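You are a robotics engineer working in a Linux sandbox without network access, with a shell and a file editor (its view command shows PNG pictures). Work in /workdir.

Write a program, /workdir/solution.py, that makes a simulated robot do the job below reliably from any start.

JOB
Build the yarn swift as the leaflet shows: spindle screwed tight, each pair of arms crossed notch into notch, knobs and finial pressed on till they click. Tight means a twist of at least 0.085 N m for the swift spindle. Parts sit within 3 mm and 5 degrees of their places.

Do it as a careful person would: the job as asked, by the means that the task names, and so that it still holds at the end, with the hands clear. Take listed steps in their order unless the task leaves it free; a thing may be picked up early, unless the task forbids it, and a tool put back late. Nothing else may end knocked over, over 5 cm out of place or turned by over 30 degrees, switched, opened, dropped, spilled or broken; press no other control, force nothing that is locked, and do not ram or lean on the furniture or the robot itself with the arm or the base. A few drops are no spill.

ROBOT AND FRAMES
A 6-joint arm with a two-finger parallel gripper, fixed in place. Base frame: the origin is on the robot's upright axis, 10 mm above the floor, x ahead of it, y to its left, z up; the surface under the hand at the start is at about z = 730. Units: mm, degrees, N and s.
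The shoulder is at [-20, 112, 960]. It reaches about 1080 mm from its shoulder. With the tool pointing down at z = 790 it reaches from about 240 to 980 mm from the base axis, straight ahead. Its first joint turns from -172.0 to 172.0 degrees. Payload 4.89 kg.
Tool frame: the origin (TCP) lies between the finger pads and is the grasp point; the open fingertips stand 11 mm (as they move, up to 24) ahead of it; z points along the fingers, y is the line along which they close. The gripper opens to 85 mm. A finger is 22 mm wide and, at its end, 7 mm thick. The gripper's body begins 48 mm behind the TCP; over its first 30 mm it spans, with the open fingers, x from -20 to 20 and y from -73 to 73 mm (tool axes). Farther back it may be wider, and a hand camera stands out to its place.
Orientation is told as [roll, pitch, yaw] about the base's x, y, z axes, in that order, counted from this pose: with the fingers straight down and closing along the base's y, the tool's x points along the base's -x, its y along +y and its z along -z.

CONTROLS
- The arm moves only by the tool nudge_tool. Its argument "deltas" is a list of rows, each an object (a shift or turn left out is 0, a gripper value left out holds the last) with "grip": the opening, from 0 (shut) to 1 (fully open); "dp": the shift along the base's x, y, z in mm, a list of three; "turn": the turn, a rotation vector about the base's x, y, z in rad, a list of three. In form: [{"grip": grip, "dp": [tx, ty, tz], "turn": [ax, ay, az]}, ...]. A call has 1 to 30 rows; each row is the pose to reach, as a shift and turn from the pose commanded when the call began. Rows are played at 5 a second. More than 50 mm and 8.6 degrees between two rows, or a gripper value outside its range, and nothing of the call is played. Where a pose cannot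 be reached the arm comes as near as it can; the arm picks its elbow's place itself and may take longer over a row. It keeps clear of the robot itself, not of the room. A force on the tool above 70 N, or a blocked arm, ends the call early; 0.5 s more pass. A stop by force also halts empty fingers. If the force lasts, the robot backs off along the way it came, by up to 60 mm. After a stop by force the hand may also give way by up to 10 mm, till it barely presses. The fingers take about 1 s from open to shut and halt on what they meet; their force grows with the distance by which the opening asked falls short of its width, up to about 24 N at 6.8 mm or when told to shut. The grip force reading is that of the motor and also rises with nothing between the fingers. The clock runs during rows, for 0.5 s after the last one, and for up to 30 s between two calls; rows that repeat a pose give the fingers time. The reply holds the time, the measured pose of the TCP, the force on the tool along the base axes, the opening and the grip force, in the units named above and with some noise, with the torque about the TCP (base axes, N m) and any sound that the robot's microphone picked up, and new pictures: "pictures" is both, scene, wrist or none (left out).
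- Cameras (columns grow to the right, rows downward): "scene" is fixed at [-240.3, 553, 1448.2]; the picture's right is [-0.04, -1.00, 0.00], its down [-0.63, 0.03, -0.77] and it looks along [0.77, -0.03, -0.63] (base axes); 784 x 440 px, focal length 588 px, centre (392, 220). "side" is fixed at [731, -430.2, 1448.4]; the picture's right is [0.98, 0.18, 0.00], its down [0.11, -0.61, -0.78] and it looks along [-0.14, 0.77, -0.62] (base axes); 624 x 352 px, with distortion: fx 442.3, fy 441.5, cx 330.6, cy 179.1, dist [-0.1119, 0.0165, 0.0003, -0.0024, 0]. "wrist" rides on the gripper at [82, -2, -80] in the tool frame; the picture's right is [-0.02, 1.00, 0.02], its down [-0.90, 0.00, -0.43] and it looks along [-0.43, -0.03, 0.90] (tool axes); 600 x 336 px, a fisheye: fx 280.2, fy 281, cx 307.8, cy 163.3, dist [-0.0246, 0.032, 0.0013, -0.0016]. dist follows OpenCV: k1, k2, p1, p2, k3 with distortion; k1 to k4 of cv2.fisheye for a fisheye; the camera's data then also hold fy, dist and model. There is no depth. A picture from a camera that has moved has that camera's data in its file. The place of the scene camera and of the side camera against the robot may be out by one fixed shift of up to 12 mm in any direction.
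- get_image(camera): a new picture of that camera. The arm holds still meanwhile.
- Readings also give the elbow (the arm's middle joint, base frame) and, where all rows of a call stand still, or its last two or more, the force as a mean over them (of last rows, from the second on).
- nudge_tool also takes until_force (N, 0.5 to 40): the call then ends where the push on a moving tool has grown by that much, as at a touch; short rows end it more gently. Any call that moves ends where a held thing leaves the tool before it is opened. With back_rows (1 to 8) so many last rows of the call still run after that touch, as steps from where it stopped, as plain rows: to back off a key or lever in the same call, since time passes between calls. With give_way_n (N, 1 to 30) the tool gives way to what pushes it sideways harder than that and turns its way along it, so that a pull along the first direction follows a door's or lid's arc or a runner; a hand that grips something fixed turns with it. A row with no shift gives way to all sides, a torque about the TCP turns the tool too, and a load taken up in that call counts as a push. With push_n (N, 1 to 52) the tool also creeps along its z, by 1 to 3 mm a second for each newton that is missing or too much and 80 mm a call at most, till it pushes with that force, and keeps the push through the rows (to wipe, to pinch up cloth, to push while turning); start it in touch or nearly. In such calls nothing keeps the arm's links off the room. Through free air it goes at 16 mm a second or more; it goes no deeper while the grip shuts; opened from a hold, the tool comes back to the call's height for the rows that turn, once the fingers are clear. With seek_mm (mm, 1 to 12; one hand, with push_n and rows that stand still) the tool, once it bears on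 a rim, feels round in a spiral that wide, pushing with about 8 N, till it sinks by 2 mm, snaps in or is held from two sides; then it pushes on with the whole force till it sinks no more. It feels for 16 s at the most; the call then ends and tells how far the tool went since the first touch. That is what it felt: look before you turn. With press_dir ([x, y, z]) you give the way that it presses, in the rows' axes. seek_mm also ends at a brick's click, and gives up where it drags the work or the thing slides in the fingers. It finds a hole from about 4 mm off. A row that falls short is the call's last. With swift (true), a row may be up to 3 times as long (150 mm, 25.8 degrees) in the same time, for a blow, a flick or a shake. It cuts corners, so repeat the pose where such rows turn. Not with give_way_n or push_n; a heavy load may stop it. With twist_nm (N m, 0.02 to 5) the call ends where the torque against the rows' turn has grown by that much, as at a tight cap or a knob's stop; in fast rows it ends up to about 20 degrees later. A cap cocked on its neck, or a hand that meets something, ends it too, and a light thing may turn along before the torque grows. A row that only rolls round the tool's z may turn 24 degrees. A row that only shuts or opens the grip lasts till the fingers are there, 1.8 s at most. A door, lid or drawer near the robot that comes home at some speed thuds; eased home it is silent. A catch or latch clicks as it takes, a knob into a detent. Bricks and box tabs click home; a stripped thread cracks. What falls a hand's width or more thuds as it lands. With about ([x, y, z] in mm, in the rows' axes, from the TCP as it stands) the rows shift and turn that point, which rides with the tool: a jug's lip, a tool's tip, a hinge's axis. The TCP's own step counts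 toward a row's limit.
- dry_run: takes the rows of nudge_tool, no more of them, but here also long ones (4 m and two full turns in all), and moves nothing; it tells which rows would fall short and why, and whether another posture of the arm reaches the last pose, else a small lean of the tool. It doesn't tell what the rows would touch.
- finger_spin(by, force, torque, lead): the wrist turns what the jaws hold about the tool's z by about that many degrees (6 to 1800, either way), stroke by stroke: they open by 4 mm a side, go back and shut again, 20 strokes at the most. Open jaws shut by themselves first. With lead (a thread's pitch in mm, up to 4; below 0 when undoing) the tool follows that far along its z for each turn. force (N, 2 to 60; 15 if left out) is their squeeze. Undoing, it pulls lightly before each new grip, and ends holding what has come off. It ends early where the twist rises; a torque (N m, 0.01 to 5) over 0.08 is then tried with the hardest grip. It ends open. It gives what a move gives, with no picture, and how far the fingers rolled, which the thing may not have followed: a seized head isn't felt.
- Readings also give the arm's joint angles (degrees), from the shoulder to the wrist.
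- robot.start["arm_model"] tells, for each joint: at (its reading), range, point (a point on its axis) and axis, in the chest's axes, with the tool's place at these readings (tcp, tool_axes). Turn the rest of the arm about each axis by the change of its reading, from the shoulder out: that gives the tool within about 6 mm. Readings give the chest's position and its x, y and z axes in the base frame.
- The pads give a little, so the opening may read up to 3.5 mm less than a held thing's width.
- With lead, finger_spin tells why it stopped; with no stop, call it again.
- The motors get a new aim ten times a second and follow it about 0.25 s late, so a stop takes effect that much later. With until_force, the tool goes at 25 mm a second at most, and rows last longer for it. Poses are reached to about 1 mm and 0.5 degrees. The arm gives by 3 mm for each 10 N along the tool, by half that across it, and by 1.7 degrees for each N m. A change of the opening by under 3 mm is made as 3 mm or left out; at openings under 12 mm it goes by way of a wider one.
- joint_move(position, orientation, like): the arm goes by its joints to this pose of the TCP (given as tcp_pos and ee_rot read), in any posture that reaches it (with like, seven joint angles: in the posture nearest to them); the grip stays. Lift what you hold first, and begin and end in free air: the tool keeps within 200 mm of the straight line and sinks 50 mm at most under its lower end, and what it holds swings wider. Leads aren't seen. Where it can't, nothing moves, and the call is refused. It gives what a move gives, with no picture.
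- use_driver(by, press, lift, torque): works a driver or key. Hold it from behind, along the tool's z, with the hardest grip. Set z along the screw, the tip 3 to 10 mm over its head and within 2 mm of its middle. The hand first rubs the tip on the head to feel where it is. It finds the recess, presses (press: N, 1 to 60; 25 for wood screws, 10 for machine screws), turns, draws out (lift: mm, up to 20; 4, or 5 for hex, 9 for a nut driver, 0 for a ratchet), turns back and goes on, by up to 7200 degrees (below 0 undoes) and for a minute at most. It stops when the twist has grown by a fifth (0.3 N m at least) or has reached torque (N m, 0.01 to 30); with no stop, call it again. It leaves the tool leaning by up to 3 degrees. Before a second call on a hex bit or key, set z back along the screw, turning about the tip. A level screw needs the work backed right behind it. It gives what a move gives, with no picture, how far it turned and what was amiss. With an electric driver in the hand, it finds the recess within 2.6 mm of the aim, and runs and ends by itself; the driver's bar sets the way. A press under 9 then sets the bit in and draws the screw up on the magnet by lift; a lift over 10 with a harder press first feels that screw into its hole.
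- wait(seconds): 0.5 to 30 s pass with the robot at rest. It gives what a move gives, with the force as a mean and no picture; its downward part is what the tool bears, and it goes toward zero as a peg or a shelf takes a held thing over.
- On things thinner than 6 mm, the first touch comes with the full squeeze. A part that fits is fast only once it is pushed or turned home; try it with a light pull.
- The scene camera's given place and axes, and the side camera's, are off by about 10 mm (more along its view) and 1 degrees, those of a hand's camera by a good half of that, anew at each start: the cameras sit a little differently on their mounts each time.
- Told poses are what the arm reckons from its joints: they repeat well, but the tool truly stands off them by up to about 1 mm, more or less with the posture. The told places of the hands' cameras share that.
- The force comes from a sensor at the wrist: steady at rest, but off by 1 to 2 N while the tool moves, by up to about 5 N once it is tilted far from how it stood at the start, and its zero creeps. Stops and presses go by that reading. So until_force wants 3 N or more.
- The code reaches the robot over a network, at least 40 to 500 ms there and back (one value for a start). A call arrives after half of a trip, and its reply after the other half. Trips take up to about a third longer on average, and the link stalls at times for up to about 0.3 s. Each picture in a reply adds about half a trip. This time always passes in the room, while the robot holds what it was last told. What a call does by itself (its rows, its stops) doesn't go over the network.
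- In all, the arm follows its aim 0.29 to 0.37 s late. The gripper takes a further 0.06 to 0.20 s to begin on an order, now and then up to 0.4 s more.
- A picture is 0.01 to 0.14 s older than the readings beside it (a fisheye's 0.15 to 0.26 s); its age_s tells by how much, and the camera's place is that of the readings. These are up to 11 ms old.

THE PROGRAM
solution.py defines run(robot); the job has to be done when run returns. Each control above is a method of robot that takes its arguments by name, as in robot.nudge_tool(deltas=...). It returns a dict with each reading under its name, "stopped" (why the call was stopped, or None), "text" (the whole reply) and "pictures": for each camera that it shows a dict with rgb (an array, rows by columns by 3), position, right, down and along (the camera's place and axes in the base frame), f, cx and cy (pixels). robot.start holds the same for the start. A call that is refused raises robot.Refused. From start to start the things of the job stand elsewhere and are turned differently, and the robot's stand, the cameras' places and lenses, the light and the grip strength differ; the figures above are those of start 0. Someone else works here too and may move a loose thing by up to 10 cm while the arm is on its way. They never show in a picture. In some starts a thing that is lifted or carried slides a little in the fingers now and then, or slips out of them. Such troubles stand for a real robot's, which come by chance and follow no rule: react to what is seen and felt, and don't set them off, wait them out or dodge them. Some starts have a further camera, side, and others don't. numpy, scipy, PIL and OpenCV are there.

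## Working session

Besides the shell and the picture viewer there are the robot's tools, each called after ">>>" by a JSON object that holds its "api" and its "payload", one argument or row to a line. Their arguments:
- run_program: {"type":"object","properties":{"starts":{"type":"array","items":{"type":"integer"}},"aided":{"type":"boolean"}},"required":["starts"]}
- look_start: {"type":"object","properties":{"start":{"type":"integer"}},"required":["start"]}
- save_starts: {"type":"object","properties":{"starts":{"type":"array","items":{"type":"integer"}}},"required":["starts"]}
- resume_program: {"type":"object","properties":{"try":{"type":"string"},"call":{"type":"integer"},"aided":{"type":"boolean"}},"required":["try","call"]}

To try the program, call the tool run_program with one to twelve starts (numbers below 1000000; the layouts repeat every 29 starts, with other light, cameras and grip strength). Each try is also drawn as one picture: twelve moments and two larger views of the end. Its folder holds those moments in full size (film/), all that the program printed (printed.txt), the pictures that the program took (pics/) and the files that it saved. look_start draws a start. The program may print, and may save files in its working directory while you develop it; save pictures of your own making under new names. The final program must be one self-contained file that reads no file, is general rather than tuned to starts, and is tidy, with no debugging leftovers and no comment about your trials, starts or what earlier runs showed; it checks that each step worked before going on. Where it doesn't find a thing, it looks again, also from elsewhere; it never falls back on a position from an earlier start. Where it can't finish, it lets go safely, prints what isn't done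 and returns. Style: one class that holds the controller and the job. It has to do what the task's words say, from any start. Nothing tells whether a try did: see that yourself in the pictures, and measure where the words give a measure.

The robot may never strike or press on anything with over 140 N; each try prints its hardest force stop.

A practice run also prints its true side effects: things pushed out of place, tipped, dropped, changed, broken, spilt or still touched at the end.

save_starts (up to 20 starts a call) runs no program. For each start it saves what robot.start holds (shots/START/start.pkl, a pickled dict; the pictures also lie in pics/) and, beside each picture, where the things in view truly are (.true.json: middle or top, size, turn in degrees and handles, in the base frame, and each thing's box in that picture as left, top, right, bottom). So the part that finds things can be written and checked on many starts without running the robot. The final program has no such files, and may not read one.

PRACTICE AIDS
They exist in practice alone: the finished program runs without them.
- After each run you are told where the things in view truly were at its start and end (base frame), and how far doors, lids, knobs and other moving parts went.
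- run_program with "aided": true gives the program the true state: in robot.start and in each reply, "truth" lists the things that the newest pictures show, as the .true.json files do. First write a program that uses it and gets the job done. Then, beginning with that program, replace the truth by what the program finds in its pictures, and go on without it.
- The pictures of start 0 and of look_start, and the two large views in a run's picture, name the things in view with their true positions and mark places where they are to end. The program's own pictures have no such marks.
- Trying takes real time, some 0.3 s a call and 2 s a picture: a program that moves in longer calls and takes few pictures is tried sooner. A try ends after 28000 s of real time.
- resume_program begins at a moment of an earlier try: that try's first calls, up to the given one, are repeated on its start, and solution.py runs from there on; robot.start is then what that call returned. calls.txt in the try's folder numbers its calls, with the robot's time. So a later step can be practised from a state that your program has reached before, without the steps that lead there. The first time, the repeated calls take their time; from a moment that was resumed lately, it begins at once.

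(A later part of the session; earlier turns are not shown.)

```bash
cd /workdir && cat src/d_motion.py src/e_vision.py src/f_find.py
```

```text
class YarnSwift:
    """Drives the robot, keeps track of the things on the table, and builds the swift."""

    def __init__(self, robot):
        self.robot = robot
        self.names = itertools.count()
        self.things = []
        self.held = None
        self.sounds = []
        self.fast = set()
        self.rack_home = None
        self.view = None
        self.mount = pose(np.zeros(3), np.eye(3))
        self.calibrated = False
        self.scale, self.table, self.top = 1.0, TABLE_HEIGHT, None
        self.cross_yaw = self.roomy_yaw = 0.0
        self.setbacks = 0
        scene = robot.start["pictures"]["scene"]
        eye, sight = np.array(scene["position"]), np.array(scene["along"])
        self.facing = bearing(eye + sight * (self.table - eye[2]) / sight[2])
        self.read(robot.start)
        self.aim = self.tool

    # Moving: "aim" is the pose that was commanded, "tool" the one that was measured.

    def read(self, reply):
        axes = Rotation.from_euler("xyz", reply["ee_rot"], degrees=True).as_matrix() @ TOOL_DOWN
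        self.tool = pose(reply["tcp_pos"], axes)
        self.opening = float(reply["width"])
        self.force = np.array(reply.get("mean force", reply["contact_force"]), float)
        self.sounds += re.findall("snap|pop", str(reply.get("heard")))
        return reply["stopped"]

    def play(self, poses, opening=None, touch=None):
        """Runs through poses, one to a row. True if that ended at a touch of the given force."""
        for first in range(0, len(poses), 30):
            part = poses[first:first + 30]
            rows = [{"dp": (to.p - self.aim.p).tolist(), "turn": twist_of(to.R @ self.aim.R.T).tolist()}
                    for to in part]
            if opening is not None:
                rows[0]["grip"] = float(min(opening / FULL_OPENING, 1))
            guard = {"until_force": touch} if touch else {}
            stopped = self.read(self.robot.nudge_tool(deltas=rows, **guard))
            if stopped and touch and "as was asked" in stopped:
                way = unit(part[-1].p - self.aim.p)
                reached = self.tool.p - GIVE * self.force
                last = min([self.aim] + part, key=lambda to: np.linalg.norm(to.p - reached))
                self.aim = shifted(last, way * (way @ (reached - last.p)))
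                return True
            if stopped:
                self.read(self.robot.wait(seconds=0.5))
                self.aim = self.tool
                raise Setback(stopped)
            self.aim = part[-1]
        return False

    def glide(self, to, step=12, touch=None):
        return self.play(straight(self.aim, to, step) + [to], touch=touch)

    def rise(self, height, step=12):
        self.glide(shifted(self.aim, height * UP), step)

    def grip(self, opening):
        self.play([self.aim], opening)

    def settle(self, to):
        """In free air, takes out what the tool stands off the pose that it was sent to."""
        for _ in range(3):
            shift, rotation = self.tool.p - self.aim.p, twist_of(self.tool.R @ self.aim.R.T)
            if np.linalg.norm(shift) < 1.2 and np.linalg.norm(rotation) < 0.016:
                self.aim = pose(self.aim.p + shift / 4, twist(rotation / 4) @ self.aim.R)
                return
            self.read(self.robot.wait(seconds=0.5))
            self.aim = self.tool
            if np.linalg.norm(to.p - self.tool.p) > 15:
                raise Setback("the arm fell short of its aim")
            self.glide(to, 5)

    def travel(self, to, opening=None):
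        """Goes to a pose through free air."""
        stations = self.route(to, max(self.opening, opening or 0))
        poses = []
        for a, b in zip(stations, stations[1:]):
            poses += curve(a, b, 30, 7)
            poses += poses[-1:] * 2
        self.play(poses, opening)
        self.settle(to)
        self.check_hold()

    def in_hand(self, tool=None):
        """The held thing in the base frame; self.held has its pose in the tool's frame."""
        return moved(self.held, compose(tool or self.tool, self.held))

    def tool_for(self, place):
        return compose(place, inverse(self.held))

    def check_hold(self):
        if self.held and self.opening < self.held.width / 2:
            raise Setback(f"the {self.held.kind} has left the fingers")

    # Seeing: outlines of the known shapes are laid over the hand camera's pictures.

    def snap(self):
        self.view = self.view_of(self.robot.get_image(camera="wrist")["pictures"]["wrist"])
        return self.view

    def view_of(self, picture):
        axes = np.c_[picture["right"], picture["down"], picture["along"]]
        view = Record(lens=picture, tool=self.tool, opening=self.opening,
                      held=[self.in_hand()] if self.held else [],
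                      told=pose(picture["position"], Rotation.from_matrix(axes).as_matrix()),
                      image=picture["rgb"].astype(np.float32) @ OPPONENT)
        self.mount_camera(view)
        return view

    def mount_camera(self, view):
        """Gives a view the camera's corrected pose and the mask of pixels free of the hand."""
        camera = compose(view.told, self.mount)
        view.p, view.R = camera.p, camera.R
        rows, cols = view.image.shape[:2]
        free = np.zeros((rows, cols), np.uint8)
        cv2.circle(free, (cols // 2, rows // 2), int(0.46 * cols), 1, -1)
        for corners in hand_corners(view.opening)[:5].reshape(-1, 8, 3):
            pixels = project(view, view.tool.p + corners @ view.tool.R.T)
            cv2.fillConvexPoly(free, cv2.convexHull(np.int32(pixels.round())), 0)
        border = np.ones((7, 7) if self.calibrated else (31, 31), np.uint8)
        view.free = np.float32(cv2.erode(free, border))
        view.free[[0, 1, 2, -3, -2, -1]] = 0

    @staticmethod
    def nearest_views(thing, views, count=4, share=0.3):
        points = world(thing, creases(thing.kind)[0][::5])
        showing = [v for v in views if sample(v.free, project(v, points)).mean() > share]
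        return sorted(showing, key=lambda v: np.linalg.norm(v.p - middle(thing)))[:count]

    @staticmethod
    def outline(thing, view, others):
        """The points of a thing's contour that a view can show, in the thing's frame."""
        eye = local(thing, view.p)
        points, along, outward = contour(thing.kind, eye)
        places = world(thing, points)
        shown = ~screened(thing.kind, points, eye)
        whole = shown.sum()
        shown &= sample(view.free, project(view, places)) > 0.99
        sight = middle(thing) - view.p
        for other in others:
            offset = middle(other) - view.p
            miss = offset - sight * np.clip(offset @ sight / (sight @ sight), 0, 1)
            if shown.any() and np.linalg.norm(miss) < extent(other) + extent(thing):
                shown[shown] = ~screened(other.kind, local(other, places[shown]), local(other, view.p))
        return Record(points=points[shown], along=along[shown], outward=outward[shown],
                      share=shown.sum() / max(whole, 1))

    @staticmethod
    def edges(thing, view, outline, reach):
        """For each outline point, the offset in pixels to the picture's edge and its strength."""
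        places = world(thing, outline.points)
        pixels = project(view, places)
        slopes = np.stack([project(view, places + 0.1 * e) - pixels for e in np.eye(3)], 1) * 10
        tangent = unit(np.einsum("ni,nij->nj", outline.along @ thing.R.T, slopes))
        normal = tangent[:, ::-1] * [1, -1]
        steps = np.arange(-reach - 1.5, reach + 1.6, 0.5)
        across = pixels[:, None] + steps[:, None] * normal[:, None]
        left, right = (sample(view.image, across + way * tangent[:, None]) for way in (-0.75, 0.75))
        line = (left + right) / 2
        light = line[:, 2:-2, 0].mean(1, keepdims=True) + 30
        rise = np.linalg.norm(line[:, 4:] + line[:, 3:-1] - line[:, 1:-3] - line[:, :-4], axis=2) / 2 / light
        skew = np.linalg.norm(left - right, axis=2)[:, 2:-2] / light
        steps = steps[2:-2]
        clean = np.maximum(rise - 0.7 * skew, 0)
        clean[:, 1:-1] *= (rise[:, 1:-1] >= rise[:, 2:]) & (rise[:, 1:-1] > rise[:, :-2])
        clean[:, [0, -1]] = 0
        best = np.clip((np.sqrt(clean) * np.exp(-0.5 * (steps / reach) ** 2)).argmax(1), 1, len(steps) - 2)
        each = np.arange(len(best))
        before, peak, after = (rise[each, best + k] for k in (-1, 0, 1))
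        fine = np.clip((before - after) / np.minimum(before - 2 * peak + after, -1e-9), -1, 1)
        return Record(places=places, offset=steps[best] + fine / 4,
                      strength=np.clip((clean[each, best] - 0.015) / 0.05, 0, 1),
                      slope=np.einsum("nij,nj->ni", slopes, normal))

    def others(self, thing, more=()):
        return [t for t in (*self.things, *more) if t.name != thing.name]

    def outlines(self, thing, views):
        pairs = [(view, self.outline(thing, view, self.others(thing, view.held))) for view in views]
        return [(view, outline) for view, outline in pairs if len(outline.points) >= 6]

    def fit(self, guess, views, reaches, give=FLAT, frame=np.eye(3)):
        """A copy of a thing, moved till its outline lies on the pictures' edges."""
        thing = guess
        stray = np.zeros(6)
        basis = np.kron(np.eye(2), frame)
        stiffness = basis @ np.diag(np.r_[give[:3], np.radians(give[3:])] ** -2.0) @ basis.T
        for count, reach in enumerate(reaches):
            if count % 3 == 0:
                outlines = self.outlines(thing, views)
            normal, pull, pivot = stiffness.copy(), -stiffness @ stray, middle(thing)
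            for view, outline in outlines:
                found = self.edges(thing, view, outline, reach)
                slope = np.c_[found.slope, np.cross(found.places - pivot, found.slope)]
                weight = 0.2 * found.strength / (1 + (found.offset / (0.3 * reach)) ** 2)
                normal += slope.T @ (slope * weight[:, None])
                pull += slope.T @ (weight * found.offset)
            step = np.linalg.solve(normal, pull)
            stray += step
            thing = spun(thing, twist(step[3:]), pivot)
            thing.p += step[:3]
        return self.rate(thing, views)

    def rate(self, thing, views):
        """A copy of a thing with its score, the share of its outline that lies on edges."""
        proof = [np.zeros(4)]
        for view, outline in self.outlines(thing, views):
            found = self.edges(thing, view, outline, 2)
            slack = np.maximum(0.9, 0.6 * np.linalg.norm(found.slope, axis=1))
            proof.append(found.strength * np.exp(-(found.offset / slack) ** 2))
        proof = np.concatenate(proof)
        thing = moved(thing, thing)
        thing.score, thing.shown = proof.mean(), len(proof) - 4
        return thing

    def colour(self, thing, views):
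        """A thing's red, green and blue, taken just within its outline."""
        values = [np.zeros((1, 3))]
        for view, outline in self.outlines(thing, views):
            within = (outline.points - 3.5 * outline.outward)[outline.outward.any(1)]
            if len(within):
                values.append(sample(view.lens["rgb"], project(view, world(thing, within))))
        return np.median(np.concatenate(values), axis=0) + 1.0

    def calibrate(self, things, views, reaches):
        """Fits the camera's mount, the table's height and the parts' scale with the things' poses."""
        size = 8 + 6 * len(things)
        for reach in reaches:
            gives = [np.r_[4, 4, 4, np.radians([0.6] * 3), 0.1, 20]]
            for thing in things:
                give = LOOSE if thing.kind in ("spindle", "finial") else (20, 20, 0.02, 0.01, 0.01, 20)
                gives.append(np.r_[give[:3], np.radians(give[3:])])
            normal, pull = np.diag(np.concatenate(gives) ** -2.0), np.zeros(size)
            pull[:6] = -normal[:6, :6] @ np.r_[self.mount.p, twist_of(self.mount.R)]
            anchors = [np.append(middle(thing)[:2], self.table) for thing in things]
            for k, (thing, anchor) in enumerate(zip(things, anchors)):
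                index = np.r_[0:8, 8 + 6 * k:14 + 6 * k]
                near = [v for v in views if np.linalg.norm(v.p - anchor) < 470]
                for view, outline in self.outlines(thing, near):
                    found = self.edges(thing, view, outline, reach)
                    g, lever = found.slope, found.places - anchor
                    slope = np.c_[-g @ view.R, -np.cross(found.places - view.p, g) @ view.R,
                                  (lever * g).sum(1), g[:, 2], g, np.cross(lever, g)]
                    weight = 0.2 * found.strength / (1 + (found.offset / (0.3 * reach)) ** 2)
                    normal[np.ix_(index, index)] += slope.T @ (slope * weight[:, None])
                    pull[index] += slope.T @ (weight * found.offset)
            step = np.linalg.solve(normal, pull)
            self.mount = compose(self.mount, pose(step[:3], twist(step[3:6])))
            self.scale *= 1 + step[6]
            self.table += step[7]
            for thing, anchor, own in zip(things, anchors, step[8:].reshape(-1, 6)):
                thing.p = anchor + (1 + step[6]) * twist(own[3:]) @ (thing.p - anchor) + own[:3] + step[7] * UP
                thing.R, thing.scale = twist(own[3:]) @ thing.R, self.scale
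            for view in views:
                self.mount_camera(view)

    # Finding: the pictures are drawn as a plan of the table and searched for each shape.

    def resting(self, kind, rest, yaw, place):
        """A thing that rests on the table with its middle over a place."""
        thing = Record(kind=kind, name=next(self.names), step=None, p=np.zeros(3),
                       R=turn(UP, yaw) @ turn(*rest), scale=1.0 if kind == "leaflet" else self.scale)
        thing.p = np.append(place[:2] - middle(thing)[:2], self.table - lowest(thing))
        return thing

    @staticmethod
    def plan_of(views, centre, radius):
        ticks = np.arange(-radius, radius, PLAN_STEP)
        return Record(views=views, xs=centre[0] + ticks, ys=centre[1] + ticks, levels={})

    def level(self, plan, height):
        """The plan at a height over the table: its colours, and its edges as doubled angles."""
        height = 6 * round(height / 6)
        if height not in plan.levels:
            shape = len(plan.xs), len(plan.ys)
            edges, colours = np.zeros(shape, np.complex64), np.zeros(shape + (3,), np.float32)
            total = np.full(shape, 1e-3, np.float32)
            for view in plan.views:
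                rows = np.flatnonzero(np.abs(plan.xs - view.p[0]) < 440)
                cols = np.flatnonzero(np.abs(plan.ys - view.p[1]) < 440)
                if min(len(rows), len(cols)) < 3:
                    continue
                window = slice(rows[0], rows[-1] + 1), slice(cols[0], cols[-1] + 1)
                points = np.stack(np.broadcast_arrays(plan.xs[rows, None], plan.ys[cols], self.table + height), -1)
                pixels = project(view, points)
                seamless = cv2.morphologyEx(view.lens["rgb"], cv2.MORPH_CLOSE, np.ones((3, 3), np.uint8))
                seen = sample(cv2.GaussianBlur(np.float32(seamless), (0, 0), 0.6) @ OPPONENT, pixels)
                rise = cv2.Sobel(seen, -1, 0, 1) + 1j * cv2.Sobel(seen, -1, 1, 0)
                doubled = (rise * rise).sum(2) / (4 * (seen[..., 0] + 30)) ** 2
                steep = (view.p[2] - self.table - height) / np.linalg.norm(points - view.p, axis=-1)
                weight = (sample(view.free, pixels) > 0.99) * np.float32(np.maximum(steep, 0)) ** 10
                edges[window] += weight * doubled / (np.abs(doubled) + 0.08 ** 2)
                colours[window] += weight[..., None] * seen
                total[window] += weight
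            plan.levels[height] = Record(edges=edges / total, colours=colours / total[..., None])
        return plan.levels[height]

    def unclaimed(self, plan):
        """The cells of a plan that lie on the table and that no known thing covers."""
        free = np.zeros((len(plan.xs), len(plan.ys)), np.uint8)

        def fill(points, value):
            cells = (points[:, 1::-1] - [plan.ys[0], plan.xs[0]]) / PLAN_STEP
            cv2.fillConvexPoly(free, cv2.convexHull(np.int32(cells.round())), value)

        fill(self.top, 1)
        for thing in self.things:
            points = world(thing, skin(thing.kind))
            if thing.kind == "leaflet":
                fill(np.r_[points, points + 500 * thing.R[:, 1]], 0)
            elif lowest(thing) < self.table + 25:
                fill(points, 0)
        return cv2.erode(free, np.ones((3, 3), np.uint8))

    @staticmethod
    def matches(plan, field, points, values, yaws, order, count):
        """The best (match, yaw, place) of a pattern of points in a plan's field.

        The pattern's values turn along with it, by the given multiple of its yaw.
        """
        shape = [fft.next_fast_len(n + int(np.abs(points).max() / PLAN_STEP)) for n in field.shape]
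        spectrum = fft.fft2(np.complex64(field), shape)
        best, best_yaw = np.full(field.shape, -np.inf), np.zeros(field.shape)
        for yaw in yaws:
            cells = np.round(-points @ turn(UP, yaw)[:2, :2].T / PLAN_STEP).astype(int)
            pattern = np.zeros(shape, np.complex64)
            np.add.at(pattern, tuple(cells.T), np.conj(values * np.exp(1j * order * np.radians(yaw))))
            match = fft.ifft2(spectrum * fft.fft2(pattern)).real[:field.shape[0], :field.shape[1]]
            best_yaw[match > best] = yaw
            best = np.maximum(best, match)
        peaks = np.argwhere(best == ndimage.maximum_filter(best, 9))
        peaks = peaks[np.argsort(-best[tuple(peaks.T)])[:count]]
        return [(best[i, j] / len(points), best_yaw[i, j], np.array([plan.xs[i], plan.ys[j]])) for i, j in peaks]

    def guesses(self, plan, kind, rest, count):
        """Likely poses of a thing that rests in the given way."""
        model = self.resting(kind, rest, 0, np.zeros(2))
        eye = local(model, np.array([0.1, 0.1, 2500]))
        points, along, _ = contour(kind, eye)
        shown = ~screened(kind, points, eye)
        points, along = world(model, points[shown]), along[shown] @ model.R.T
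        height = np.median(points[:, 2])
        level = np.abs(points[:, 2] - height) < 12
        points, along = points[level], along[level]
        field = self.level(plan, height - self.table).edges * self.unclaimed(plan)
        span = 180 if kind in ("arm", "rack", "sleeve") else 360
        yaws = [0] if kind in PROFILES and upright(model) else np.arange(0, span, min(20, 380 / extent(model)))
        field = ndimage.gaussian_filter(field, 1.0 if extent(model) > 60 else 0.4)
        values = (along[:, 1] - 1j * along[:, 0]) ** 2
        found = self.matches(plan, field, points[:, :2], values, yaws, 2, count)
        return [self.resting(kind, rest, yaw, place) for match, yaw, place in found if match > 0.08]

    def find_top(self, plan):
        """The corners of the table top, which is the widest field of one hue."""
        colours = self.level(plan, 0).colours
        hues = colours[..., 1:] / (colours[..., :1] + 1)
        quarter = len(hues) // 4
        usual = np.median(hues[quarter:-quarter, quarter:-quarter], axis=(0, 1))
        alike = np.linalg.norm(hues - usual, axis=-1) < 0.3 * np.linalg.norm(usual)
        fields, _ = ndimage.label(ndimage.binary_opening(alike, iterations=8))
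        cells = np.argwhere(fields == 1 + np.bincount(fields.ravel())[1:].argmax())
        return cv2.convexHull(np.int32(cells))[:, 0] * PLAN_STEP + [plan.xs[0], plan.ys[0]]

    def find_leaflet(self, plan, facing):
        """The leaflet stands where a long straight edge parts the table from a paler field."""
        colours = self.level(plan, 0).colours
        warmth = colours[..., 2] / (colours[..., 0] + 1)
        seen = (colours[..., 0] > 5) & ndimage.binary_erosion(self.unclaimed(plan), iterations=10)
        pale = np.clip(np.median(warmth[seen]) - warmth, 0, 0.4) * seen
        along = np.arange(-LEAFLET.half - 60, LEAFLET.half + 60, 4)
        points = np.array([(x, y) for x in (-20, -8, 8, 20) for y in along])
        within = (points[:, 0] > 0) & (np.abs(points[:, 1]) < LEAFLET.half)
        found = []
        yaws = facing + np.arange(-50, 50, 1.5)
        for _, yaw, place in self.matches(plan, pale, points, within - within.mean(), yaws, 0, 4):
            place = place + turn(UP, yaw)[:2, 0] * LEAFLET.side * np.cos(np.radians(LEAFLET.lean))
            guess = self.resting("leaflet", (X, LEAFLET.lean), yaw - 90, place)
            views = self.nearest_views(guess, plan.views, 5, 0.15)
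            guess = self.fit(guess, views, (8, 6, 4))
            slid = [self.rate(shifted(guess, way * guess.R[:, 0]), views)
                    for way in range(-360, 360, 3)]
            found.append(self.fit(best_of(slid), views, (4, 3, 2)))
        rough = best_of(found)
        views = self.nearest_views(rough, plan.views, 8, 0.15)
        found = []
        for growth, way in itertools.product(np.arange(-0.12, 0.14, 0.025), (-1, 0, 1)):
            guess = shifted(rough, growth * rough.R @ [way * LEAFLET.half, LEAFLET.side, 0])
            guess.scale += growth
            found.append(self.fit(guess, views, (6, 4, 3, 2)))
        if refuted(best_of(found)) and self.setbacks < 2:
            raise Setback("the leaflet was not found")
        return best_of(found)

    def find_foot(self, plan):
        """Finds the foot, which tells the parts' scale and the table's height."""
        found = []
        for self.scale in (0.92, 0.97, 1.02, 1.07):
            found += [self.fit(guess, self.nearest_views(guess, plan.views), (8, 6, 4, 3, 2), (20, 20, 20, 0.1, 0.1, 1))
                      for guess in self.guesses(plan, "foot", (X, 0), 2)]
        foot = best_of(found)
        self.scale, self.table = foot.scale, foot.p[2]
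        return foot

    def examine(self, guess, views):
        """The best fit of a loose thing, tried also the other way round."""
        centre = middle(guess)
        starts = [guess]
        if guess.kind == "arm":
            starts.append(spun(guess, turn(guess.R[:, 0], 180), centre))
        elif guess.kind == "stave" and not upright(guess):
            starts.append(spun(guess, turn(UP, 180), centre))
        elif guess.kind in ("knob", "finial") and not upright(guess):
            starts += [moved(guess, self.resting(guess.kind, rest, heading(guess.R[:, 2]) + yaw, centre))
                       for rest in RESTS[guess.kind] if rest[0] is Y for yaw in (-25, 25, 180)]
        elif guess.kind == "spindle" and not upright(guess):
            side = unit(np.cross(UP, guess.R[:, 2]))
            starts += [shifted(guess, way * side) for way in (-7, -4, -2, 2, 4, 7)]
        best = best_of(self.fit(start, views, (6, 5, 4, 3, 2, 2)) for start in starts)
        if best.score > 0.2 and extent(best) > 50 and best.kind not in ("foot", "rack"):
            propped = self.fit(best, views, (5, 4, 3, 2, 2, 2), LOOSE)
            if propped.score > best.score + 0.06 and lowest(propped) > self.table - 2:
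                return propped
        return best

    def plausible(self, thing, views):
        """Whether a fit has its part's tint and takes no other thing's room."""
        first, second, factor = TINTS.get(thing.kind, (0, 0, 0))
        colour = self.colour(thing, views)
        points = world(thing, skin(thing.kind))
        return thing.shown > 30 and colour[first] > factor * colour[second] and not any(
            inside(other.kind, local(other, points), -0.5).mean() > 0.3 for other in self.others(thing))

    def attested(self, thing, views):
        """Whether a fit is good, and two views each bear it out."""
        alone = [self.rate(thing, [view]) for view in views]
        return certain(thing) and sum(one.shown > 15 and one.score > 0.28 for one in alone) > 1

    def all_of(self, kind):
        return [thing for thing in self.things if thing.kind == kind]

    def built(self, kind=None):
        return [thing for thing in self.things if thing.step and kind in (None, thing.kind)]

    def loose(self, kind):
        return [thing for thing in self.all_of(kind) if not thing.step]

    def missing(self, kind):
        return COUNTS[kind] - len(self.all_of(kind)) - bool(self.held and self.held.kind == kind)

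    def note(self, thing):
        self.things = self.others(thing) + [thing]

    def search(self, plan, kinds=tuple(RESTS)):
        """Adds the missing things that a plan shows, and returns the doubtful finds."""
        doubtful = []
        for kind in filter(self.missing, kinds):
            guesses = self.racked(kind) if kind in RACKED else []
            for rest in RESTS[kind]:
                guesses += self.guesses(plan, kind, rest, self.missing(kind) + min(10, 2 * len(plan.views)))
            found = [self.examine(guess, self.nearest_views(guess, plan.views)) for guess in guesses]
            for thing in sorted(found, key=merit, reverse=True):
                views = self.nearest_views(thing, plan.views)
                if self.missing(kind) and thing.score > 0.22 and self.plausible(thing, views):
                    (self.things if self.attested(thing, views) else doubtful).append(thing)
        return sorted(doubtful, key=merit, reverse=True)

    def racked(self, kind):
        """Parts as they would stand in or on the rack."""
        spots, height = RACKED[kind]
        return [shifted(self.resting(kind, (X, 0), 0, world(rack, spot * X)), height * self.scale * UP)
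                for rack in self.all_of("rack") for spot in spots]
```

```bash
cd /workdir && cat src/g_plan.py src/h_track.py
```

```text
    # Planning: poses and paths are checked against points on the things' surfaces.

    def headroom(self, tool, opening, load=None):
        """How far the hand, and what it carries, stay over the table."""
        low = tool.p[2] + (hand_corners(opening) @ tool.R[2]).min()
        if load:
            low = min(low, lowest(moved(load, compose(tool, load))))
        return low - self.table

    def clearance(self, tool, opening, cloud, load=None):
        """How far the robot, and what it carries, stay off a cloud of points."""
        arm = posture(tool)
        if arm.slack < -0.05 or self.off_table(arm.limbs[0][0]):
            return -np.inf
        gap = hand_gap(tool, opening, cloud)
        for a, b, radius in arm.limbs:
            bottom = min(a[2], b[2]) - radius
            gap = min(gap, bottom - self.table)
            offsets = cloud.compress(cloud[2] > bottom - gap, 1) - a[:, None]
            if offsets.size:
                offsets -= np.outer(b - a, np.clip((b - a) @ offsets / ((b - a) @ (b - a)), 0, 1))
                gap = min(gap, np.sqrt((offsets ** 2).sum(0).min()) - radius)
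        return min(gap, gap_to(moved(load, compose(tool, load)), cloud)) if load else gap

    def off_table(self, point):
        """Whether a point is near the table's far edges, where walls may stand."""
        if self.top is None or apart(point, LINKS.base) < 520:
            return False
        return self.inset(point) < 90 and self.inset((point + LINKS.base) / 2) > 0

    def inset(self, point):
        return cv2.pointPolygonTest(np.float32(self.top), (float(point[0]), float(point[1])), True)

    def tightness(self, poses, opening, cloud):
        """A cost for how closely the hand passes things; infinite if it would touch them."""
        gap = np.inf
        for tool in poses:
            gap = min(gap, self.clearance(tool, opening, cloud))
            if gap < 0.7:
                return np.inf
        return max(0, 9 - gap) ** 2 / 40

    def route(self, to, opening, care=1.0):
        """Stations from here to a pose: up, over the low things and round the tall ones, and down."""
        cloud = cloud_of(self.things)
        ends = [Record(tool=tool, at=station(tool), free={},
                       gap=np.clip(self.clearance(tool, opening, cloud, self.held) - 1, -3, 5 * care ** 2))
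                for tool in (self.aim, to)]

        def margin(tool):
            ways = [apart(tool.p, end.tool.p) + 60 * np.linalg.norm(tool.R - end.tool.R) for end in ends]
            return min(care * TRAVEL_MARGIN, *(end.gap + care * way / 8 for end, way in zip(ends, ways)))

        def clear(a, b):
            return all(self.clearance(tool, opening, cloud, self.held) > margin(tool)
                       and self.headroom(tool, opening, self.held) > margin(tool)
                       for tool in curve(a, b, 14, 6))

        def judge(vias):
            for end, via in zip(ends, vias):
                if tuple(via) not in end.free:
                    end.free[tuple(via)] = clear(end.at, via)
                if not end.free[tuple(via)]:
                    return NOTHING
            return (0, [ends[0].at, *vias, ends[1].at]) if clear(*vias) else NOTHING

        def length(*stations):
            return sum(span(a, b)[0] for a, b in zip(stations, stations[1:]))

        if apart(self.aim.p, to.p) < 30 and clear(ends[0].at, ends[1].at):
            return [ends[0].at, ends[1].at]
        for end in ends:
            least = max(0, CRUISE - self.headroom(end.tool, opening, self.held))
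            end.vias = [end.at + [aside, -inward, least + up, aside, 0, 0]
                        for up in (0, 50, 110, 180, 260) for inward, aside in
                        ((0, 0), (50, 0), (120, 0), (220, 0), (340, 0), (60, 9), (60, -9))]
        options = [(length(ends[0].at, *vias, ends[1].at) + length(*vias) / 100, vias)
                   for vias in itertools.product(ends[0].vias, ends[1].vias)]
        stations = cheapest(options, judge)[1]
        if stations is None and care < 1:
            raise Setback("the hand has no free path")
        return stations or self.route(to, opening, 0.4)

    def pick_plan(self, thing, grasp, rise, cloud):
        """The cost of taking a thing with a grasp, and the poses and the opening for it."""
        def judge(option):
            twin, tool, opening, way = option
            lifted = shifted(tool, rise * UP)
            hover = shifted(lifted, way * 50)
            if min(self.headroom(tool, width) for width in (opening, grasp.width)) < 1.0:
                return NOTHING
            poses = [tool] + straight(tool, lifted, 14) + straight(lifted, hover, 14)
            cost = self.tightness(poses, opening, cloud)
            load = None if thing.kind == "rack" else moved(twin, inverse(grasp))
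            gaps = [self.clearance(q, grasp.width, cloud, load) for q in poses[-4:] if cost < np.inf]
            if min(gaps, default=-1) < 0:
                return NOTHING
            cost += max(0, 8 - gaps[-1]) / 2
            return cost, Record(thing=twin, grasp=grasp, lifted=lifted, hover=hover, opening=opening)

        options = []
        for twin in twins(thing):
            tool = compose(twin, grasp)
            cost = strain(tool)
            ways = [(0, UP), (0.1, -tool.R[:, 2]), (0.5, unit(UP - 2 * unit(tool.R[:, 2] * [1, 1, 0])))]
            options += [(cost + more + further, (twin, tool, grasp.width + 2 * gap, way))
                        for more, gap in ((0, 9), (0.4, 4.5), (1.2, 2))
                        for further, way in (ways if lean(tool) > 20 else ways[:1])]
        return cheapest(options, judge)

    def place_plan(self, places, rise, cloud, grasp):
        """The cost of lowering a thing by a height on to one of its places, and that place."""
        def judge(place):
            tool = compose(place, grasp)
            if self.headroom(tool, grasp.width) < 0.5:
                return NOTHING
            poses = [tool] + straight(tool, shifted(tool, rise * UP), 16)[::-1]
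            return self.tightness(poses, grasp.width + RELEASE, cloud), place

        for place in places:
            beneath = (cloud[2] < lowest(place) + 1) & (apart(cloud.T, place.p) < extent(place) + 35)
            cloud = cloud.compress(~beneath, 1)
        options = [(max(strain(shifted(compose(twin, grasp), height * UP)) for height in (0, rise)), twin)
                   for place in places for twin in twins(place)]
        return cheapest(options, judge)

    def transfer_plan(self, thing, places=(), rise=0, more=()):
        """The cost and the plan of the best way to take a thing, and to set it on one of its places."""
        cloud, lift = cloud_of(self.others(thing, more)), self.lift_for(thing)

        def judge(grasp):
            if hand_gap(compose(thing, grasp), grasp.width + 16, cloud_of([thing])) < 5:
                return NOTHING
            cost, plan = self.pick_plan(thing, grasp, lift, cloud)
            if plan and places:
                further, plan.place = self.place_plan(places, rise, cloud, grasp)
                cost += further
            return cost, plan

        return cheapest(grasps(thing), judge)

    def shove_plan(self, thing):
        """The corners of a path on which the shut fingers push a thing to where it can be taken."""
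        cloud, own = cloud_of(self.others(thing)), cloud_of([thing])

        def judge_tool(way, tool):
            while hand_gap(tool, 0, own) < 6:
                tool = shifted(tool, -3 * way)
            back, end = -60 * tool.R[:, 2], shifted(tool, 56 * way)
            path = [shifted(tool, back), tool, end, shifted(end, back)]
            poses = [to for a, b in zip(path, path[1:]) for to in straight(a, b, 12)]
            if hand_gap(path[0], 0, own) < 6:
                return NOTHING
            return max(map(strain, path)) + self.tightness(poses, 0, cloud), path

        def judge(way):
            tools = [pose(middle(thing) - fingertip(0) * axes[:, 2], axes) for yaw in range(0, 360, 90)
                     for pitch in (0, -25, -50) for axes in [tool_axes(heading(way) + yaw, pitch)]]
            tools = [(lean(tool) / 50, shifted(tool, (2.5 - self.headroom(tool, 0)) * UP)) for tool in tools]
            cost, path = cheapest(tools, partial(judge_tool, way))
            return (cost + min(20, self.transfer_plan(shifted(thing, 50 * way))[0]), path) if path else NOTHING

        ways = []
        for way in (turn(UP, heading(thing.R[:, 2] + thing.R[:, 0]) + yaw) @ X for yaw in range(0, 360, 45)):
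            gap = min(gap_to(shifted(thing, far * way), cloud) for far in (12, 25, 37, 50))
            if self.inset(middle(thing) + 50 * way) > min(90, self.inset(middle(thing))):
                ways.append((3 * max(-gap, 0), way))
        return cheapest(ways, judge)[1]

    def free_spots(self, thing):
        """Places on the table with room for a thing and for the hand, the handiest first."""
        cloud, foot = cloud_of(self.others(thing)), self.all_of("foot")
        rated = []
        for aside, radius in itertools.product(range(-40, 41, 4), range(510, 780, 35)):
            spot = polar(self.facing + aside, radius, self.table)
            wrist = posture(pose(spot, tool_axes(bearing(spot)))).limbs[1][:2]
            room = min(apart(cloud.T, spot).min(), self.inset(spot) - 60,
                       *(apart(f.p, [spot, *wrist]).min() - ARM.half * self.scale - 20 for f in foot))
            if room > 40:
                cramped = max(0, extent(thing) + 70 - room)
                rated.append((8 * cramped + apart(spot, middle(thing)) + abs(radius - 620), spot))
        return [spot for _, spot in sorted(rated, key=lambda pair: pair[0])]

    def vantage(self, thing, distance, taken):
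        """A tool pose that shows a thing well, from another side than the views taken."""
        point, cloud = middle(thing), cloud_of(self.things)
        camera = compose(inverse(self.view.tool), self.view)
        opening = self.opening if self.held else FULL_OPENING

        def judge(tool):
            if min(self.clearance(tool, opening, cloud, self.held),
                   self.headroom(tool, opening, self.held) - 30) < 25:
                return NOTHING
            hiding = self.others(thing, [self.in_hand(tool)] if self.held else [])
            return 3 * (1 - self.outline(thing, moved(self.view, compose(tool, camera)), hiding).share), tool

        options = []
        for farther, slant, yaw in itertools.product((0, 60, 130), (14, 30, 48), range(-180, 180, 30)):
            axes = tool_axes(bearing(point) + yaw, 14 - slant)
            sight = axes @ turn(Y, -14) @ UP
            tool = pose(point - (distance + farther) * sight - axes @ camera.p, axes)
            alike = sum(max(0, 1 - angle(sight, point - view.p) / 45) for view in taken)
            way = np.linalg.norm(tool.p - self.aim.p) / 1500 + np.linalg.norm(tool.R - self.aim.R) / 12
            options.append((strain(tool) + farther / 150 + abs(slant - 34) / 60 + 2 * alike + way, tool))
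        return cheapest(options, judge)[1]

    def look(self, thing, count=2, distance=200):
        """Views of a thing from several sides."""
        views = []
        for _ in range(count):
            tool = self.vantage(thing, distance, views)
            if tool is None:
                raise Setback(f"the {thing.kind} can't be looked at")
            self.travel(tool, None if self.held else FULL_OPENING)
            views.append(self.snap())
        return views

    # Keeping track of where everything is.

    def survey(self, aside=0, slant=0):
        """Views of the whole table from above."""
        views, cloud = [], cloud_of(self.things)
        way = 1 if bearing(self.tool.p) < self.facing else -1
        for radius, count, pitch in ((470, 5, 12), (630, 7, 12), (790, 7, 0)):
            for toward in self.facing + aside + way * np.linspace(-40, 40, count):
                poses = [pose(polar(toward, radius + 3 * slant, self.table + height),
                              tool_axes(toward, pitch - slant)) for height in (290, 330)]
                poses = [tool for tool in poses if self.clearance(tool, FULL_OPENING, cloud) > 25]
                if poses:
                    self.travel(poses[0], None if self.held else FULL_OPENING)
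                    views.append(self.snap())
            way = -way
        return views

    def table_plan(self, views):
        return self.plan_of(views, polar(self.facing, 680, 0), 700)

    def explore(self):
        """Finds the things on the table, and calibrates the hand camera on them."""
        self.things, self.top = [], None
        views = self.survey(3 * self.setbacks)
        plan = self.table_plan(views)
        self.top = self.find_top(plan)
        self.things = [self.find_foot(plan)]
        self.calibrate(self.things, views, (5, 4, 3, 2, 2))
        self.search(self.table_plan(views), ("rack", "arm"))
        self.calibrated = True
        self.calibrate(self.things, views, (4, 3, 2, 2))
        if len(self.things) < 3:
            raise Setback("the parts were not found")
        plan = self.table_plan(views)
        self.note(self.find_leaflet(plan, self.facing))
        self.search(plan)
        close = self.look(self.foot(), 5, 190)
        self.foot().p[2] = self.table
        firm = [thing for thing in self.things if thing.kind in ("foot", "arm", "ring", "collar", "knob")]
        self.calibrate(firm, views + close, (12, 10, 7, 5, 4, 3, 2, 2, 2))
        self.log("close foot", self.rate(self.foot(), close).score)
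        if not certain(self.rate(self.foot(), close)):
            raise Setback("the foot is no longer where it was seen")
        self.things = firm
        plan = self.table_plan(views + close)
        self.note(self.find_leaflet(plan, self.facing))
        self.look_closer(self.search(plan))

    def the(self, kind):
        if self.missing(kind):
            self.hunt(kind)
        return self.all_of(kind)[0]

    def foot(self):
        return self.the("foot")

    def look_closer(self, doubtful):
        for kind in RESTS:
            for guess in [thing for thing in doubtful if thing.kind == kind][:2]:
                if self.missing(kind) and self.vantage(guess, 200, []):
                    self.search(self.plan_of(self.look(guess), middle(guess), 200))

    def look_round(self, thing):
        """Looks for a missing thing near the place where it last was."""
        if self.missing(thing.kind):
            self.look_closer(self.search(self.plan_of(self.look(thing, 3, 310), middle(thing), 350)))

    def hunt(self, kind):
        """Looks for a missing thing all over the table."""
        for aside, slant in ((0, 0), (6, 22), (-6, 12)):
            self.look_closer(self.search(self.table_plan(self.survey(aside, slant))))
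            if not self.missing(kind):
                return
        if not self.loose(kind):
            raise Setback(f"no {kind} is to be seen")

    def update(self, views, subject):
        """Fits the loose things that new views show anew, and looks for those that have gone."""
        gone = []
        for thing in [t for t in self.things if not t.step and t.kind != "leaflet"]:
            near = [view for view in self.nearest_views(thing, views, 5, 0.5)
                    if np.linalg.norm(view.p - thing.p) < 480]
            if thing.name == subject.name:
                fitted = self.examine(thing, views)
            else:
                fitted = self.fit(thing, near, (5, 4, 3, 2))
                if not refuted(fitted) and fitted.score < self.rate(thing, near).score + 0.3:
                    continue
            if certain(fitted):
                self.note(fitted)
            elif refuted(fitted) or thing.name == subject.name:
                self.things = self.others(thing)
                gone.append(thing)
        self.search(self.plan_of(views, middle(subject), 300))
        for thing in gone:
            self.look_round(thing)
        if self.built() and apart(self.foot().p, self.axis()) > 6:
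            self.shift_swift((self.foot().p - self.axis()) * [1, 1, 0])

    def axis(self):
        """The point on the table over which the swift stands."""
        for spindle in self.built("spindle"):
            return spindle.p - spindle.step.seat * self.scale * UP
        return self.foot().p

    def shift_swift(self, step):
        for thing in self.built():
            self.note(shifted(thing, step))

    def spin_swift(self, degrees):
        self.cross_yaw += degrees
        for thing in self.built():
            self.note(spun(thing, turn(UP, degrees), self.axis()))

    def review(self, subject, distance=200):
        """Looks at a thing, or at a place on the swift, and brings what is known up to date."""
        views = self.look(subject, 2, distance)
        self.update(views, subject)
        if subject.step:
            self.gauge(views)
        return views

    def gauge(self, views):
        """Measures where the swift stands, how its cross is turned and how its staves lean."""
        for spindle in self.built("spindle"):
            fitted = self.fit(spindle, views, (6, 4, 3, 2), (1, 1, 0.5, 0.01, 0.01, 1))
            if certain(fitted):
                self.shift_swift((fitted.p - spindle.p) * (1 if apart(fitted.p, spindle.p) > 2 else 0.5))
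        arms = [self.rate(arm, views) for arm in self.built("arm")]
        if not arms:
            return
        arm, fits = max(arms, key=lambda thing: thing.shown), []
        for yaw in sorted(np.arange(-45, 45, 2.5), key=abs):
            fits.append(self.fit(spun(arm, turn(UP, yaw), self.axis()), views, (6, 4, 3, 2), SEATED))
            if fits[-1].score > 0.55:
                break
        best = best_of(fits)
        self.spin_swift(wrap(heading(best.R[:, 0]) - heading(arm.R[:, 0])) * certain(best))
        for thing in self.built("arm") + self.built("stave") + self.built("knob"):
            near = [view for view in views if np.linalg.norm(view.p - middle(thing)) < 330]
            fitted = self.fit(thing, near, (5, 4, 3, 2), SEATED)
            if certain(fitted):
                self.note(fitted)
```

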